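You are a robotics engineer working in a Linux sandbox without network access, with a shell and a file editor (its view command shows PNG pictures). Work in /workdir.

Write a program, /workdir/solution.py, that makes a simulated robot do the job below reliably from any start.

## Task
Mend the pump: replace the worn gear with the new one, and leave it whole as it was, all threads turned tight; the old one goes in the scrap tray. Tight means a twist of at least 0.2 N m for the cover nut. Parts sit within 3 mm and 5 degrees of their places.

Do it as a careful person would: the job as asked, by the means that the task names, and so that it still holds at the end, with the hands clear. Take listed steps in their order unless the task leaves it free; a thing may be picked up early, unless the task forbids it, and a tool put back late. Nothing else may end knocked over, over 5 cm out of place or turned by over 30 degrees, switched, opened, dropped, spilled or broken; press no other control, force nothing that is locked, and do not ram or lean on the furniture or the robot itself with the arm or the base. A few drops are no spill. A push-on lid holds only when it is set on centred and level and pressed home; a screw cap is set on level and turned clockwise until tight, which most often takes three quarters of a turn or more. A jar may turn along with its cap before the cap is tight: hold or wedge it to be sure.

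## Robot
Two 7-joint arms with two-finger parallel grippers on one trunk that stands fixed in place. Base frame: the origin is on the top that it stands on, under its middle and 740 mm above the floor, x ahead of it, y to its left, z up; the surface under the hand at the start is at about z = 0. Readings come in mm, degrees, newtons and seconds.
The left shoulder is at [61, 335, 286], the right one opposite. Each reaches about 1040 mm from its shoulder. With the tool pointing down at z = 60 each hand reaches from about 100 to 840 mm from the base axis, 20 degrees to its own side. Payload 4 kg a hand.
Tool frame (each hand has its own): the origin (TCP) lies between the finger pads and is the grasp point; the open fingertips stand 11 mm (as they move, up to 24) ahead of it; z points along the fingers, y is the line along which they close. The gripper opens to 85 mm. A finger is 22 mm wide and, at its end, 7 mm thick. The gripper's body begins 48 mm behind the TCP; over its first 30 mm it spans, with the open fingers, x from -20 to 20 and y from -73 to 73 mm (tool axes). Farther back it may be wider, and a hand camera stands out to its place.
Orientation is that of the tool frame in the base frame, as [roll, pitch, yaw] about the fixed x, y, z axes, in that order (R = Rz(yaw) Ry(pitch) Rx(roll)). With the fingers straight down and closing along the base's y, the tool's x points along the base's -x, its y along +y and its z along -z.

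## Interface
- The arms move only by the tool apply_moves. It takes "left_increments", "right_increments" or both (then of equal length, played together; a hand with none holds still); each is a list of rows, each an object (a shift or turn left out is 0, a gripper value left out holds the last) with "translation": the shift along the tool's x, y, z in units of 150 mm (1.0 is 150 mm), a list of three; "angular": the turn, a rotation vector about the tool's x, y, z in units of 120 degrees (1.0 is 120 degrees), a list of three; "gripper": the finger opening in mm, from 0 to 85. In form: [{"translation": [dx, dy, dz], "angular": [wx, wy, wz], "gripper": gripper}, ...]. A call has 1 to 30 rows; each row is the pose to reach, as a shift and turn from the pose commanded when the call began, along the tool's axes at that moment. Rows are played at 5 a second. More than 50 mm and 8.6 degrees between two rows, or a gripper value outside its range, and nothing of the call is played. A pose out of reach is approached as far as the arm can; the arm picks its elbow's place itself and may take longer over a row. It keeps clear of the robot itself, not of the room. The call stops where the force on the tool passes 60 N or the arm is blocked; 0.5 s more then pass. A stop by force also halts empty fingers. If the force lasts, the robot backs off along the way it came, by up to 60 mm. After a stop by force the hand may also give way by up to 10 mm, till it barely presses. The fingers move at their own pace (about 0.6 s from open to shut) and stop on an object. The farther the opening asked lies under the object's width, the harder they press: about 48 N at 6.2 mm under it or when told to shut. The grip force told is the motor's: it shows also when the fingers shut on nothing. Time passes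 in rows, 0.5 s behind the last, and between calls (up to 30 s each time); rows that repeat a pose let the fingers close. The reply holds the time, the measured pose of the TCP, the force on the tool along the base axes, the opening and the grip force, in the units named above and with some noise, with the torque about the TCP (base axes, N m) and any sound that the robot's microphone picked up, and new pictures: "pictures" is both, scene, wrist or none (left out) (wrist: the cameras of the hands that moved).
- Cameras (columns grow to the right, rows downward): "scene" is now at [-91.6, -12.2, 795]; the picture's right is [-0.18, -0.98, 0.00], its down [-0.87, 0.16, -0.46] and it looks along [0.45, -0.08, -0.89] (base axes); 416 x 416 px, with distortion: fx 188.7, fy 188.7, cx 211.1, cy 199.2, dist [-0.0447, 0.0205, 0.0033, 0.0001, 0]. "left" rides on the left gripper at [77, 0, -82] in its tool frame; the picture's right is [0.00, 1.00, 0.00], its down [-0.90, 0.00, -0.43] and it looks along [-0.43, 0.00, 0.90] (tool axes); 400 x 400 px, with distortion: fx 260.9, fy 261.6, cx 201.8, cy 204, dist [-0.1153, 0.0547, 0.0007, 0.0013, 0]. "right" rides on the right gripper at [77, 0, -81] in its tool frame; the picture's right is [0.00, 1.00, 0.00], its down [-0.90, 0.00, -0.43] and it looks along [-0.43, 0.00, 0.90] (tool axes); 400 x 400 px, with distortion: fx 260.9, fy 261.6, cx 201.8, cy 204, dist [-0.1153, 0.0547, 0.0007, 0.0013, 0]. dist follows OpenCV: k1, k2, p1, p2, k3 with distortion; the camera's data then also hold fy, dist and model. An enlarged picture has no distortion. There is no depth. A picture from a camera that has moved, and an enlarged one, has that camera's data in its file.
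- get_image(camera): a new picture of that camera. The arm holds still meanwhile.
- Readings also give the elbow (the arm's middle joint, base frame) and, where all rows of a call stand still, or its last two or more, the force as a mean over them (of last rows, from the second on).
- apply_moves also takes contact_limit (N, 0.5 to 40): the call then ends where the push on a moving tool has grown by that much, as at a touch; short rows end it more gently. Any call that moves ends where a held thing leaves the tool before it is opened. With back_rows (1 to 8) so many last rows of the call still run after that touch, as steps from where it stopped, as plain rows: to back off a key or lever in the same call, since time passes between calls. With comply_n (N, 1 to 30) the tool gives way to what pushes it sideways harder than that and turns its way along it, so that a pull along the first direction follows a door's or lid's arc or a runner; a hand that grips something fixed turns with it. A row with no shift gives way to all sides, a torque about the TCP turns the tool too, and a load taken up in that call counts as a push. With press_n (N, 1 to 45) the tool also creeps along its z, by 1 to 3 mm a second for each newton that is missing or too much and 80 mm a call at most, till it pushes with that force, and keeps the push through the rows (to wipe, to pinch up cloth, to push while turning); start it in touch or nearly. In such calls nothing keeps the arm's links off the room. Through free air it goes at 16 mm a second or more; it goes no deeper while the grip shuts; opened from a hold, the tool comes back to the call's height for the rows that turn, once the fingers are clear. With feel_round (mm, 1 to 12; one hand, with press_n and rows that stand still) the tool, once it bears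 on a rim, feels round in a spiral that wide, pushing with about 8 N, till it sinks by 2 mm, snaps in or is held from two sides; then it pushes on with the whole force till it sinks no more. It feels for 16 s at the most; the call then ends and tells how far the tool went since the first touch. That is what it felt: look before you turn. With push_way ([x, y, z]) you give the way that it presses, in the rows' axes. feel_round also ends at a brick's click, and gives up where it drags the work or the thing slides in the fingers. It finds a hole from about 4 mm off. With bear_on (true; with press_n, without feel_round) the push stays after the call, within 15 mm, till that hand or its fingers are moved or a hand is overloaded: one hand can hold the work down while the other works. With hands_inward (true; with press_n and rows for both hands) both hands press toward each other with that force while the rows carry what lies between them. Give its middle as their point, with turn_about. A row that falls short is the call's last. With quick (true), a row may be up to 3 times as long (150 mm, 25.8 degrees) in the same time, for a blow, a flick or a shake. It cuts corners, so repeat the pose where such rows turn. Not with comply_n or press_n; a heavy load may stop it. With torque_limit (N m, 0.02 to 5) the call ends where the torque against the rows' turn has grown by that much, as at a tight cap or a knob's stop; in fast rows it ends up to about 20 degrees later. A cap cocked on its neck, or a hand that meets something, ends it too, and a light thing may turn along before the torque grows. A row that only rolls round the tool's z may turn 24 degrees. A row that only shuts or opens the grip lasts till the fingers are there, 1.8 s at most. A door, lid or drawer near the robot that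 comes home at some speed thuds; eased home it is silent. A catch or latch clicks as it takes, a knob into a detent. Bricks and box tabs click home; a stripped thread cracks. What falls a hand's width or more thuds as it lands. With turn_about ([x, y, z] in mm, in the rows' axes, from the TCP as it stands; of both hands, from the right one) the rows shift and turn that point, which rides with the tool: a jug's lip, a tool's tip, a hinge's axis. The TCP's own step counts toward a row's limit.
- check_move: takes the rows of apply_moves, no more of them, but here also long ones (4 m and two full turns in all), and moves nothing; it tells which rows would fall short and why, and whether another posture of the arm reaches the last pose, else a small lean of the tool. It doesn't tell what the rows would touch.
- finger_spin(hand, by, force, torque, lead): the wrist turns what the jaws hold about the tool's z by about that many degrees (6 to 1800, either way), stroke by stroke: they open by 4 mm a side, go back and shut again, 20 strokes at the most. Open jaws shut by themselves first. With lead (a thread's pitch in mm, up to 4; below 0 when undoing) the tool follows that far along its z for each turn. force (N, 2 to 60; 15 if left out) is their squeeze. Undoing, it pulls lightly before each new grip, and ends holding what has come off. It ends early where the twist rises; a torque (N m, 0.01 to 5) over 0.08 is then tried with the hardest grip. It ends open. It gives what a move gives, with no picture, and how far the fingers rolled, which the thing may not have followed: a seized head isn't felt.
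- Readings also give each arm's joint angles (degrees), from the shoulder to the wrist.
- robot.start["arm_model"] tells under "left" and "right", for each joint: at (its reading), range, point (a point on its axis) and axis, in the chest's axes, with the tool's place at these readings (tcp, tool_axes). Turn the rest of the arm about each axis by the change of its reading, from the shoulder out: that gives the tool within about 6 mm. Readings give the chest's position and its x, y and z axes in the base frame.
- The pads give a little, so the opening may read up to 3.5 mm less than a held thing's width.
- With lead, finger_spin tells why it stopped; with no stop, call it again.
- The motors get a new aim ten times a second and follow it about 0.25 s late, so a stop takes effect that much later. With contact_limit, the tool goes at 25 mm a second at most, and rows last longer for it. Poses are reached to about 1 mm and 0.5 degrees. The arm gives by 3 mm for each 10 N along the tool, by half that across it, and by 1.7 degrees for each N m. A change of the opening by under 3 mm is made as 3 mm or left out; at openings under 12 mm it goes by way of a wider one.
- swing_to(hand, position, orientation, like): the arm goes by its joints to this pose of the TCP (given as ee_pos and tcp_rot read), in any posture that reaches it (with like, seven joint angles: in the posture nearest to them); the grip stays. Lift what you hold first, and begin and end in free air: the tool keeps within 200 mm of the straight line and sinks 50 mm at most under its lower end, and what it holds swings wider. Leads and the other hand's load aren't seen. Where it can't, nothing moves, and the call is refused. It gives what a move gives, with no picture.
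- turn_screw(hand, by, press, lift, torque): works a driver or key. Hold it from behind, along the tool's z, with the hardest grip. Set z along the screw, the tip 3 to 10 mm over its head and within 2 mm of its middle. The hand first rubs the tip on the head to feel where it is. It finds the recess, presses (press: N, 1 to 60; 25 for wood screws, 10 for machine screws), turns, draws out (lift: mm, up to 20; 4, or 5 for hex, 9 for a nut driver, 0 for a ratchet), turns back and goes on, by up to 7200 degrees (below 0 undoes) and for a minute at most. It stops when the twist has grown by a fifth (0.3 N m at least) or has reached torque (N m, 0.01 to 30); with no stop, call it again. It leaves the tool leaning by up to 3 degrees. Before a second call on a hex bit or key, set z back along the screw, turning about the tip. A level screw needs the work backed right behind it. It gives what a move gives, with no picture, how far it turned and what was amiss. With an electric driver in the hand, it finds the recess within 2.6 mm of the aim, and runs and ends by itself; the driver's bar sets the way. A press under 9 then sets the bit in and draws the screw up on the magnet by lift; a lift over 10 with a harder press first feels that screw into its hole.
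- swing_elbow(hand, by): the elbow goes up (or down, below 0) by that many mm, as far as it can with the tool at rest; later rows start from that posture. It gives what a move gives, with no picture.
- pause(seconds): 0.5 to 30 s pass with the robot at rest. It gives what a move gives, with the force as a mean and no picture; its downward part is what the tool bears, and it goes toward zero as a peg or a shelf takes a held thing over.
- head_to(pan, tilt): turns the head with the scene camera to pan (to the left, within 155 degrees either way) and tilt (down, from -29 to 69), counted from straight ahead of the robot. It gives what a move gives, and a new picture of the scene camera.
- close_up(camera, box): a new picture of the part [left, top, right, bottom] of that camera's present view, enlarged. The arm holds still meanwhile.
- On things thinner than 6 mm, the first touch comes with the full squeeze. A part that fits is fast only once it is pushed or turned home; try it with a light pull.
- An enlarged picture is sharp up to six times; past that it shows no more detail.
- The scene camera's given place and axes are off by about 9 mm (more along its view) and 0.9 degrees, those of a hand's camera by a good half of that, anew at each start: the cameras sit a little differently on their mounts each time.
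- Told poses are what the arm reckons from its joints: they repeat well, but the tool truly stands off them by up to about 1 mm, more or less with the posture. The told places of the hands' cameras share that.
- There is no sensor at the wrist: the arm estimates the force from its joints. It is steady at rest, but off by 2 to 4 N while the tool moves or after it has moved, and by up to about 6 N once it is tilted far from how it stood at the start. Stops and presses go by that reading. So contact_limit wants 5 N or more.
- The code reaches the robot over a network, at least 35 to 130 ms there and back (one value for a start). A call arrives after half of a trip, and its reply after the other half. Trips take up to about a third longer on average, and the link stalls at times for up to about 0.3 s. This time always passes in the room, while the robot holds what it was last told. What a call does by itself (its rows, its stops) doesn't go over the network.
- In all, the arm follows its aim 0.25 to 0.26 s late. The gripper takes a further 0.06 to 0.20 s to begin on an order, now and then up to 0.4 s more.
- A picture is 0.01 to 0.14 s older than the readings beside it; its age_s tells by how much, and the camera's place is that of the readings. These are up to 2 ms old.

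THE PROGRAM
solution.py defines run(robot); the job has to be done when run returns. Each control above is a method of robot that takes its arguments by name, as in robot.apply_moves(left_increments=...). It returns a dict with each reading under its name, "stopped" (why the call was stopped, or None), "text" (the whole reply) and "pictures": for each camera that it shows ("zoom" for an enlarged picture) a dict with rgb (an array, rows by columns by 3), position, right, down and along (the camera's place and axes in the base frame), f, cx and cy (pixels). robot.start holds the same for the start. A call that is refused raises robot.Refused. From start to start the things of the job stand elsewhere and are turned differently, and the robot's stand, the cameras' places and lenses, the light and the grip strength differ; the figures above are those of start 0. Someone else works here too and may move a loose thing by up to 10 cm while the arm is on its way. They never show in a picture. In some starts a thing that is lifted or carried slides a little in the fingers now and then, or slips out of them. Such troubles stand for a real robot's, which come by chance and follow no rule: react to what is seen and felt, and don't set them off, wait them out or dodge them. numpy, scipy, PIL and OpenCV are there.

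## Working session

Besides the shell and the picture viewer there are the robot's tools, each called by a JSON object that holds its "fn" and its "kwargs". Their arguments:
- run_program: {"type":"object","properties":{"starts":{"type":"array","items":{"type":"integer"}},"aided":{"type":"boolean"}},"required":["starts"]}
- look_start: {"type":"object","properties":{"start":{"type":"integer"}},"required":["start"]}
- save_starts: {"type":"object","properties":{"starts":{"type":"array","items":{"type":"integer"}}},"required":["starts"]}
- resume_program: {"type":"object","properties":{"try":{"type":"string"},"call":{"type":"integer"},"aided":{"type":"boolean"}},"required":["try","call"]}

Start 0 reads:
clock: 0.0
left_ee_pos: [429.6, 440.1, 280.9]
left_tcp_rot: [180.0, 0.0, 180.0]
left_contact_force: [0.0, 0.0, 0.0]
left_ft_torque: [0.0, 0.0, 0.0]
left_finger_gap: 85.0
left_finger_force: 0.1
left_joint angles: [15.0, 13.8, 40.1, 98.5, -9.3, 71.1, -152.6]
left_elbow: [162.9, 310.0, 692.9]
right_ee_pos: [373.4, -41.1, 348.8]
right_tcp_rot: [180.0, -0.1, -180.0]
right_contact_force: [0.0, 0.0, 0.0]
right_ft_torque: [0.0, 0.0, 0.0]
right_finger_gap: 85.0
right_finger_force: 0.1
right_joint angles: [41.6, 15.7, -1.2, 80.2, 0.2, 84.1, 137.2]
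right_elbow: [149.1, -257.8, 691.0]
chest position: [-0.0, -0.1, 285.8]
chest axes: [[1.0, -0.0004, 0.0], [0.0004, 1.0, 0.0], [0.0, 0.0, 1.0]]
head pan, tilt: [-10.2, 62.6]
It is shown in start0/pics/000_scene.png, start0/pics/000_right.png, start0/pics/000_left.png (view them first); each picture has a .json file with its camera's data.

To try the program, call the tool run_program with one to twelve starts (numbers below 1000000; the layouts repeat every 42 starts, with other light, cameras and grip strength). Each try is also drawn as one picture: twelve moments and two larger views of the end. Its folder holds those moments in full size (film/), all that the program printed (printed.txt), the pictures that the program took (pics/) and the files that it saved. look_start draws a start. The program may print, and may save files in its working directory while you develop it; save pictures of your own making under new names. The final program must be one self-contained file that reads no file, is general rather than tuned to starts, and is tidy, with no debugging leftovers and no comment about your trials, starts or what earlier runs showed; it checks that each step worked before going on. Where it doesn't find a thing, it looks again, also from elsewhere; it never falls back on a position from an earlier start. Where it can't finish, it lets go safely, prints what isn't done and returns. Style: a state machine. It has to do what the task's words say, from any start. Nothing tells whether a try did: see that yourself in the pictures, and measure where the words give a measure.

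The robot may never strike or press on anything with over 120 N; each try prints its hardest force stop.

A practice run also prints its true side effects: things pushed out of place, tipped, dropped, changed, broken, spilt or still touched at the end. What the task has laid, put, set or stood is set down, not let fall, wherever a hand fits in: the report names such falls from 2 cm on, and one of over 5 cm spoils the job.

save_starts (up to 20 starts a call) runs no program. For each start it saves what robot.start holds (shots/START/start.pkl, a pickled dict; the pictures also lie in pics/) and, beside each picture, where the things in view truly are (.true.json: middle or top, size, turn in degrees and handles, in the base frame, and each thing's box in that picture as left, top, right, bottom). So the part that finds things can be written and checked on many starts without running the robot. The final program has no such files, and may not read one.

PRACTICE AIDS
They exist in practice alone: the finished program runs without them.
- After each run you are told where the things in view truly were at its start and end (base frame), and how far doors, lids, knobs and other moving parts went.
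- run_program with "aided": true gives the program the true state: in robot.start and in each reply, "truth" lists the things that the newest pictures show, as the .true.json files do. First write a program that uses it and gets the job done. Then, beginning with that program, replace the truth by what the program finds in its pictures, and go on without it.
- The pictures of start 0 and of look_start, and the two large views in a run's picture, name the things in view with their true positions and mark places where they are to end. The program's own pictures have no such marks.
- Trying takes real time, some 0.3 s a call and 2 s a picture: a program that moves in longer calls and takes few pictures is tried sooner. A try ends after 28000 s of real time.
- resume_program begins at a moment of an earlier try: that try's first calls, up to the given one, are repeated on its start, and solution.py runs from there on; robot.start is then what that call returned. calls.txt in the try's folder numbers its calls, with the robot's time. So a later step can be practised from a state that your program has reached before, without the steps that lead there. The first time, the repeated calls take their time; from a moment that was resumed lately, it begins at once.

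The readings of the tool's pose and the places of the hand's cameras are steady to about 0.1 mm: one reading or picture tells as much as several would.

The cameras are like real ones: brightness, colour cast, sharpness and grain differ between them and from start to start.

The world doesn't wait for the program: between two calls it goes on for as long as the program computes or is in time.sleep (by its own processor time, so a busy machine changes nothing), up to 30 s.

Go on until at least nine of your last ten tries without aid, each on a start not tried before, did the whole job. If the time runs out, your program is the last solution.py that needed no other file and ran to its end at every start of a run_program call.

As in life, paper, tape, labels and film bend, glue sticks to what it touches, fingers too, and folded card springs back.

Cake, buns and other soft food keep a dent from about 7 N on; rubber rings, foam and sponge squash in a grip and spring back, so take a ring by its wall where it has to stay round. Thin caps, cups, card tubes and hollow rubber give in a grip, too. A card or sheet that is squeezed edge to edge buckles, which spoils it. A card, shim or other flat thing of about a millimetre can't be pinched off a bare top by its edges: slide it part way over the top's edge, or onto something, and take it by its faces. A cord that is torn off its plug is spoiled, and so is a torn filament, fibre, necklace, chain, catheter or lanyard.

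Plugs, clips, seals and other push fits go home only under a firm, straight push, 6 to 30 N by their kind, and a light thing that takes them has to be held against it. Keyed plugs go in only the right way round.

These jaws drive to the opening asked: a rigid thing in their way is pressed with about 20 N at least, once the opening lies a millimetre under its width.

```bash
cd /workdir; ls -laR . | head -50; cat start0/pics/*.json; nproc; free -g; python3 -V; pip list 2>/dev/null
```

```text
.:
total 16
drwxr-xr-x  4 agent agent 4096 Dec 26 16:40 .
drwxr-xr-x 22 root  root  4096 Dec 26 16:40 ..
drwxr-xr-x  2 agent agent 4096 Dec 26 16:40 pics
drwxr-xr-x  3 agent agent 4096 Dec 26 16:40 start0

./pics:
total 8
drwxr-xr-x 2 agent agent 4096 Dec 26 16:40 .
drwxr-xr-x 4 agent agent 4096 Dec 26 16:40 ..

./start0:
total 12
drwxr-xr-x 3 agent agent 4096 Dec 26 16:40 .
drwxr-xr-x 4 agent agent 4096 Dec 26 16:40 ..
drwxr-xr-x 2 agent agent 4096 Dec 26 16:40 pics

./start0/pics:
total 672
drwxr-xr-x 2 agent agent   4096 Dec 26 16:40 .
drwxr-xr-x 3 agent agent   4096 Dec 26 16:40 ..
-rw-r--r-- 1 agent agent    269 Jan  1  1970 000_left.json
-rw-r--r-- 1 agent agent 168851 Jan  1  1970 000_left.png
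-rw-r--r-- 1 agent agent    267 Jan  1  1970 000_right.json
-rw-r--r-- 1 agent agent 245925 Jan  1  1970 000_right.png
-rw-r--r-- 1 agent agent    273 Jan  1  1970 000_scene.json
-rw-r--r-- 1 agent agent 243324 Jan  1  1970 000_scene.png
{"position": [352.5, 440.1, 362.8], "right": [-0.0014, 1.0, 0.0015], "down": [0.9028, 0.0006, 0.4302], "along": [0.4302, 0.002, -0.9028], "f": 260.9, "cx": 201.8, "cy": 204.0, "fy": 261.6, "dist": [-0.1153, 0.0547, 0.0007, 0.0013, 0], "model": "radial", "age_s": 0.032}{"position": [296.6, -41.8, 429.9], "right": [-0.0014, 1.0, 0.0015], "down": [0.903, 0.0006, 0.4298], "along": [0.4298, 0.002, -0.903], "f": 260.9, "cx": 201.8, "cy": 204.0, "fy": 261.6, "dist": [-0.1153, 0.0547, 0.0007, 0.0013, 0], "model": "radial", "age_s": 0.032}{"position": [-91.6, -12.2, 795.0], "right": [-0.177, -0.9842, 0.0], "down": [-0.8738, 0.1571, -0.4601], "along": [0.4529, -0.0814, -0.8878], "f": 188.7, "cx": 211.1, "cy": 199.2, "fy": 188.7, "dist": [-0.0447, 0.0205, 0.0033, 0.0001, 0], "model": "radial", "age_s": 0.029}2
               total        used        free      shared  buff/cache   available
Mem:               3           0           3           0           0           3
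Swap:              0           0           0
Python 3.13.15
```

View /workdir/start0/pics/000_scene.png

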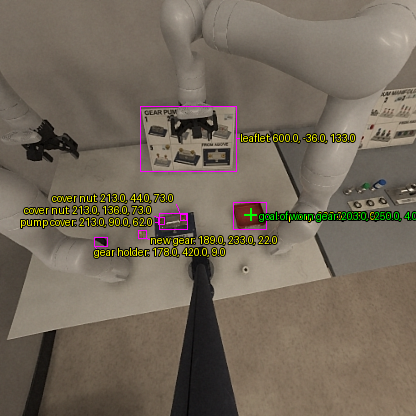

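View /workdir/start0/pics/000_right.png

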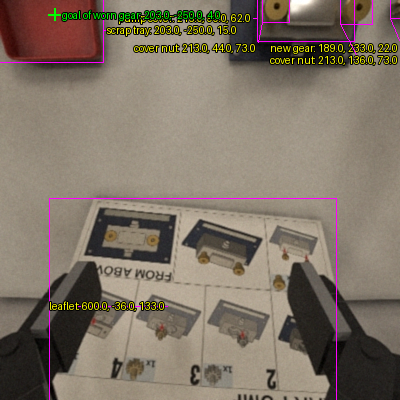

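View /workdir/start0/pics/000_left.png

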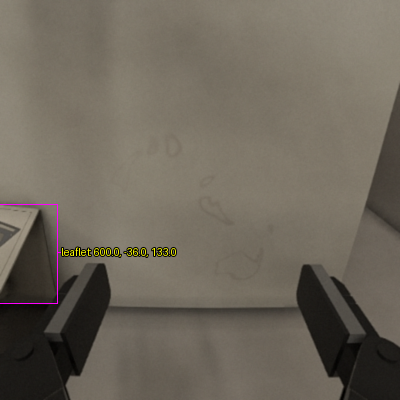

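{"fn": "save_starts", "kwargs": {"starts": [0,1,2,3,4,5,6,7,8,9,10,11,12,13,14,15,16,17,18,19]}}

```text
shots/0: start.pkl, pics/000_scene.true.json, pics/000_right.true.json, pics/000_left.true.json
shots/1: start.pkl, pics/000_scene.true.json, pics/000_right.true.json, pics/000_left.true.json
shots/2: start.pkl, pics/000_scene.true.json, pics/000_right.true.json, pics/000_left.true.json
shots/3: start.pkl, pics/000_scene.true.json, pics/000_right.true.json, pics/000_left.true.json
shots/4: start.pkl, pics/000_scene.true.json, pics/000_right.true.json, pics/000_left.true.json
shots/5: start.pkl, pics/000_scene.true.json, pics/000_right.true.json, pics/000_left.true.json
shots/6: start.pkl, pics/000_scene.true.json, pics/000_right.true.json, pics/000_left.true.json
shots/7: start.pkl, pics/000_scene.true.json, pics/000_right.true.json, pics/000_left.true.json
shots/8: start.pkl, pics/000_scene.true.json, pics/000_right.true.json, pics/000_left.true.json
shots/9: start.pkl, pics/000_scene.true.json, pics/000_right.true.json, pics/000_left.true.json
shots/10: start.pkl, pics/000_scene.true.json, pics/000_right.true.json, pics/000_left.true.json
shots/11: start.pkl, pics/000_scene.true.json, pics/000_right.true.json, pics/000_left.true.json
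shots/12: start.pkl, pics/000_scene.true.json, pics/000_right.true.json, pics/000_left.true.json
shots/13: start.pkl, pics/000_scene.true.json, pics/000_right.true.json, pics/000_left.true.json
shots/14: start.pkl, pics/000_scene.true.json, pics/000_right.true.json, pics/000_left.true.json
shots/15: start.pkl, pics/000_scene.true.json, pics/000_right.true.json, pics/000_left.true.json
shots/16: start.pkl, pics/000_scene.true.json, pics/000_right.true.json, pics/000_left.true.json
shots/17: start.pkl, pics/000_scene.true.json, pics/000_right.true.json, pics/000_left.true.json
shots/18: start.pkl, pics/000_scene.true.json, pics/000_right.true.json, pics/000_left.true.json
shots/19: start.pkl, pics/000_scene.true.json, pics/000_right.true.json, pics/000_left.true.json
```

{"fn": "look_start", "kwargs": {"start": 1}}

```text
clock: 0.0
left_ee_pos: [455.8, 62.0, 374.4]
left_tcp_rot: [180.0, 0.0, 180.0]
left_contact_force: [0.0, 0.0, 0.0]
left_ft_torque: [0.0, 0.0, 0.0]
left_finger_gap: 85.3
left_finger_force: 0.0
left_joint angles: [24.7, 23.9, -15.8, 64.8, 6.3, 92.2, 141.1]
left_elbow: [215.9, 265.0, 671.1]
right_ee_pos: [477.4, -259.9, 275.3]
right_tcp_rot: [180.0, 0.0, 179.9]
right_contact_force: [0.0, 0.0, 0.0]
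right_ft_torque: [0.0, 0.0, 0.0]
right_finger_gap: 85.3
right_finger_force: 0.1
right_joint angles: [-33.6, 33.7, -70.8, 90.1, 32.2, 79.4, 139.7]
right_elbow: [245.0, -463.9, 638.9]
chest position: [0.0, 0.0, 285.8]
chest axes: [[1.0, -0.0002, 0.0], [0.0002, 1.0, 0.0], [0.0, 0.0, 1.0]]
head pan, tilt: [-10.4, 50.4]
pictures: runs/002_start1/pics/000_scene.png, runs/002_start1/pics/000_right.png, runs/002_start1/pics/000_left.png
```

```bash
cd /workdir; cat shots/0/pics/000_scene.true.json; echo; cat shots/1/pics/000_scene.true.json; echo; python3 -c "
import pickle
d=pickle.load(open('shots/0/start.pkl','rb'))
for k,v in d.items():
    if k=='pictures':
        for c,p in v.items(): print(c,{a:(b if a!='rgb' else b.shape) for a,b in p.items()})
    else: print(k,':',v)
"; python3 -c "import cv2,scipy,numpy,PIL;print(cv2.__version__,scipy.__version__,numpy.__version__,PIL.__version__)"; python3 -c "import matplotlib" ; ls shots/0/pics
```

```text
{"time_s": 0.0, "things": [{"name": "new gear", "centre": [189.0, 233.0, 22.0], "size": [36.0, 35.0, 43.0], "yaw": 177.0, "tilt": 0, "foot_top_z": [0.0, 43.0], "box": [138, 230, 146, 238]}, {"name": "pump cover", "centre": [213.0, 90.0, 62.0], "size": [116.0, 52.0, 22.0], "yaw": -90.0, "tilt": 0, "foot_top_z": [51.0, 73.0], "box": [159, 213, 187, 229]}, {"name": "cover nut", "centre": [213.0, 136.0, 73.0], "size": [27.0, 27.0, 27.0], "yaw": -90.0, "tilt": 0, "foot_top_z": [60.0, 87.0], "box": [158, 217, 164, 224]}, {"name": "cover nut", "centre": [213.0, 44.0, 73.0], "size": [27.0, 27.0, 27.0], "yaw": -90.0, "tilt": 0, "foot_top_z": [60.0, 87.0], "box": [180, 214, 186, 220]}, {"name": "scrap tray", "top": [203.0, -250.0, 4.0], "size": [120.0, 100.0], "yaw": -90.0}, {"name": "leaflet", "centre": [600.0, -36.0, 133.0], "size": [420.0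, 193.0, 265.0], "yaw": -96.0, "tilt": 0, "foot_top_z": [0.0, 265.0], "box": [140, 106, 236, 171]}, {"name": "gear holder", "centre": [178.0, 420.0, 9.0], "size": [60.0, 60.0, 17.0], "yaw": -90.0, "tilt": 0, "foot_top_z": [0.0, 17.0], "box": [94, 237, 107, 246]}, {"name": "scrap tray", "centre": [203.0, -250.0, 15.0], "size": [130.0, 110.0, 30.0], "yaw": -90.0, "tilt": 0, "foot_top_z": [0.0, 30.0], "box": [233, 202, 266, 229]}]}
{"time_s": 0.0, "things": [{"name": "new gear", "centre": [207.0, -137.0, 16.0], "size": [36.0, 35.0, 43.0], "yaw": 61.0, "tilt": 123, "foot_top_z": [-15.0, 47.0], "box": [224, 258, 233, 268]}, {"name": "pump cover", "centre": [510.0, -87.0, 62.0], "size": [116.0, 52.0, 22.0], "yaw": 0.0, "tilt": 0, "foot_top_z": [51.0, 73.0], "box": [197, 193, 211, 214]}, {"name": "cover nut", "centre": [464.0, -87.0, 73.0], "size": [27.0, 27.0, 27.0], "yaw": 0.0, "tilt": 0, "foot_top_z": [60.0, 87.0], "box": [203, 204, 209, 211]}, {"name": "cover nut", "centre": [556.0, -87.0, 73.0], "size": [27.0, 27.0, 27.0], "yaw": 0.0, "tilt": 0, "foot_top_z": [60.0, 87.0], "box": [199, 190, 205, 197]}, {"name": "scrap tray", "top": [850.0, -97.0, 4.0], "size": [120.0, 100.0], "yaw": 0.0}, {"name": "gear holder", "centre": [247.0, -208.0, 9.0], "size": [60.0, 60.0, 17.0], "yaw": -34.0, "tilt": 0, "foot_top_z": [0.0, 17.0], "box": [235, 246, 248, 259]}, {"name": "leaflet", "centre": [532.0, 300.0, 133.0], "size": [420.0, 193.0, 265.0], "yaw": -3.0, "tilt": 0, "foot_top_z": [0.0, 265.0], "box": [76, 150, 149, 262]}, {"name": "long roller", "centre": [770.0, -327.0, 23.0], "size": [26.0, 25.0, 45.0], "yaw": -8.0, "tilt": 0, "foot_top_z": [0.0, 45.0]}]}
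stopped : None
text : clock: 0.0
left_ee_pos: [429.6, 440.1, 280.9]
left_tcp_rot: [180.0, 0.0, 180.0]
left_contact_force: [0.0, 0.0, 0.0]
left_ft_torque: [0.0, 0.0, 0.0]
left_finger_gap: 85.0
left_finger_force: 0.1
left_joint angles: [15.0, 13.8, 40.1, 98.5, -9.3, 71.1, -152.6]
left_elbow: [162.9, 310.0, 692.9]
right_ee_pos: [373.4, -41.1, 348.8]
right_tcp_rot: [180.0, -0.1, -180.0]
right_contact_force: [0.0, 0.0, 0.0]
right_ft_torque: [0.0, 0.0, 0.0]
right_finger_gap: 85.0
right_finger_force: 0.1
right_joint angles: [41.6, 15.7, -1.2, 80.2, 0.2, 84.1, 137.2]
right_elbow: [149.1, -257.8, 691.0]
chest position: [-0.0, -0.1, 285.8]
chest axes: [[1.0, -0.0004, 0.0], [0.0004, 1.0, 0.0], [0.0, 0.0, 1.0]]
head pan, tilt: [-10.2, 62.6]
clock : 0.0
left_ee_pos : [429.6, 440.1, 280.9]
left_tcp_rot : [180.0, 0.0, 180.0]
left_contact_force : [0.0, 0.0, 0.0]
left_ft_torque : [0.0, 0.0, 0.0]
left_finger_gap : 85.0
left_finger_force : 0.1
left_joint angles : [15.0, 13.8, 40.1, 98.5, -9.3, 71.1, -152.6]
left_elbow : [162.9, 310.0, 692.9]
right_ee_pos : [373.4, -41.1, 348.8]
right_tcp_rot : [180.0, -0.1, -180.0]
right_contact_force : [0.0, 0.0, 0.0]
right_ft_torque : [0.0, 0.0, 0.0]
right_finger_gap : 85.0
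right_finger_force : 0.1
right_joint angles : [41.6, 15.7, -1.2, 80.2, 0.2, 84.1, 137.2]
right_elbow : [149.1, -257.8, 691.0]
chest position : [-0.0, -0.1, 285.8]
chest axes : [[1.0, -0.0004, 0.0], [0.0004, 1.0, 0.0], [0.0, 0.0, 1.0]]
head pan, tilt : [-10.2, 62.6]
scene {'position': array([-91.6, -12.2, 795. ]), 'right': array([-0.177 , -0.9842,  0.    ]), 'down': array([-0.8738,  0.1571, -0.4601]), 'along': array([ 0.4529, -0.0814, -0.8878]), 'f': 188.7, 'cx': 211.1, 'cy': 199.2, 'fy': 188.7, 'dist': array([-0.0447,  0.0205,  0.0033,  0.0001,  0.    ]), 'model': 'radial', 'age_s': 0.029, 'rgb': (416, 416, 3)}
right {'position': array([296.6, -41.8, 429.9]), 'right': array([-0.0014,  1.    ,  0.0015]), 'down': array([9.030e-01, 6.000e-04, 4.298e-01]), 'along': array([ 0.4298,  0.002 , -0.903 ]), 'f': 260.9, 'cx': 201.8, 'cy': 204.0, 'fy': 261.6, 'dist': array([-0.1153,  0.0547,  0.0007,  0.0013,  0.    ]), 'model': 'radial', 'age_s': 0.032, 'rgb': (400, 400, 3)}
left {'position': array([352.5, 440.1, 362.8]), 'right': array([-0.0014,  1.    ,  0.0015]), 'down': array([9.028e-01, 6.000e-04, 4.302e-01]), 'along': array([ 0.4302,  0.002 , -0.9028]), 'f': 260.9, 'cx': 201.8, 'cy': 204.0, 'fy': 261.6, 'dist': array([-0.1153,  0.0547,  0.0007,  0.0013,  0.    ]), 'model': 'radial', 'age_s': 0.032, 'rgb': (400, 400, 3)}
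arm_model : {'left': {'at': [14.98, 13.83, 40.1, 98.52, -9.33, 71.08, -152.65], 'range': [[-175.0, 175.0], [-126.0, 126.0], [-175.0, 175.0], [2.0, 145.0], [-175.0, 175.0], [-117.0, 117.0], [-175.0, 175.0]], 'point': [[60.0, 330.0, -128.3], [61.4, 335.2, 0.0], [111.6, 328.4, 204.3], [162.8, 309.6, 407.6], [340.4, 394.5, 339.0], [429.5, 440.3, 304.6], [429.5, 440.3, 137.1]], 'axis': [[0.0, 0.0, -1.0], [0.2585, 0.966, 0.0], [0.2308, -0.0618, 0.971], [-0.4064, 0.9006, 0.1539], [0.8401, 0.4346, -0.3246], [-0.4593, 0.8883, 0.0006], [-0.0006, 0.0004, -1.0]], 'slides': [False, False, False, False, False, False, False], 'tcp': [429.4, 440.3, -4.9], 'tool_axes': [[-1.0, 0.0002, 0.0006], [0.0002, 1.0, 0.0004], [-0.0006, 0.0004, -1.0]]}, 'right': {'at': [41.62, 15.74, -1.16, 80.19, 0.25, 84.12, 137.24], 'range': [[-175.0, 175.0], [-126.0, 126.0], [-175.0, 175.0], [2.0, 145.0], [-175.0, 175.0], [-117.0, 117.0], [-175.0, 175.0]], 'point': [[60.0, -330.0, -128.3], [63.6, -334.0, 0.0], [110.5, -300.9, 202.5], [148.8, -258.3, 405.1], [296.7, -112.8, 383.6], [373.9, -41.2, 372.6], [373.6, -41.0, 205.2]], 'axis': [[0.0, 0.0, 1.0], [-0.6641, 0.7476, 0.0], [-0.2028, -0.1802, -0.9625], [-0.6786, 0.7345, 0.0055], [-0.7302, -0.6754, 0.1032], [-0.6789, 0.7342, 0.0012], [0.0014, -0.0003, 1.0]], 'slides': [False, False, False, False, False, False, False], 'tcp': [373.4, -40.9, 63.1], 'tool_axes': [[-1.0, 0.0001, 0.0014], [0.0001, 1.0, 0.0003], [-0.0014, 0.0003, -1.0]]}}
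4.12.0 1.16.1 2.3.5 12.3.0
000_left.json
000_left.png
000_left.true.json
000_right.json
000_right.png
000_right.true.json
000_scene.json
000_scene.png
000_scene.true.jsonTraceback (most recent call last):
  File "<string>", line 1, in <module>
    import matplotlib
ModuleNotFoundError: No module named 'matplotlib'
```

{"fn": "save_starts", "kwargs": {"starts": [20,21,22,23,24,25,26,27,28,29,30,31,32,33,34,35,36,37,38,39]}}

```text
shots/20: start.pkl, pics/000_scene.true.json, pics/000_right.true.json, pics/000_left.true.json
shots/21: start.pkl, pics/000_scene.true.json, pics/000_right.true.json, pics/000_left.true.json
shots/22: start.pkl, pics/000_scene.true.json, pics/000_right.true.json, pics/000_left.true.json
shots/23: start.pkl, pics/000_scene.true.json, pics/000_right.true.json, pics/000_left.true.json
shots/24: start.pkl, pics/000_scene.true.json, pics/000_right.true.json, pics/000_left.true.json
shots/25: start.pkl, pics/000_scene.true.json, pics/000_right.true.json, pics/000_left.true.json
shots/26: start.pkl, pics/000_scene.true.json, pics/000_right.true.json, pics/000_left.true.json
shots/27: start.pkl, pics/000_scene.true.json, pics/000_right.true.json, pics/000_left.true.json
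shots/28: start.pkl, pics/000_scene.true.json, pics/000_right.true.json, pics/000_left.true.json
shots/29: start.pkl, pics/000_scene.true.json, pics/000_right.true.json, pics/000_left.true.json
shots/30: start.pkl, pics/000_scene.true.json, pics/000_right.true.json, pics/000_left.true.json
shots/31: start.pkl, pics/000_scene.true.json, pics/000_right.true.json, pics/000_left.true.json
shots/32: start.pkl, pics/000_scene.true.json, pics/000_right.true.json, pics/000_left.true.json
shots/33: start.pkl, pics/000_scene.true.json, pics/000_right.true.json, pics/000_left.true.json
shots/34: start.pkl, pics/000_scene.true.json, pics/000_right.true.json, pics/000_left.true.json
shots/35: start.pkl, pics/000_scene.true.json, pics/000_right.true.json, pics/000_left.true.json
shots/36: start.pkl, pics/000_scene.true.json, pics/000_right.true.json, pics/000_left.true.json
shots/37: start.pkl, pics/000_scene.true.json, pics/000_right.true.json, pics/000_left.true.json
shots/38: start.pkl, pics/000_scene.true.json, pics/000_right.true.json, pics/000_left.true.json
shots/39: start.pkl, pics/000_scene.true.json, pics/000_right.true.json, pics/000_left.true.json
```

{"fn": "save_starts", "kwargs": {"starts": [40,41,42,43]}}

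```text
shots/40: start.pkl, pics/000_scene.true.json, pics/000_right.true.json, pics/000_left.true.json
shots/41: start.pkl, pics/000_scene.true.json, pics/000_right.true.json, pics/000_left.true.json
shots/42: start.pkl, pics/000_scene.true.json, pics/000_right.true.json, pics/000_left.true.json
shots/43: start.pkl, pics/000_scene.true.json, pics/000_right.true.json, pics/000_left.true.json
```

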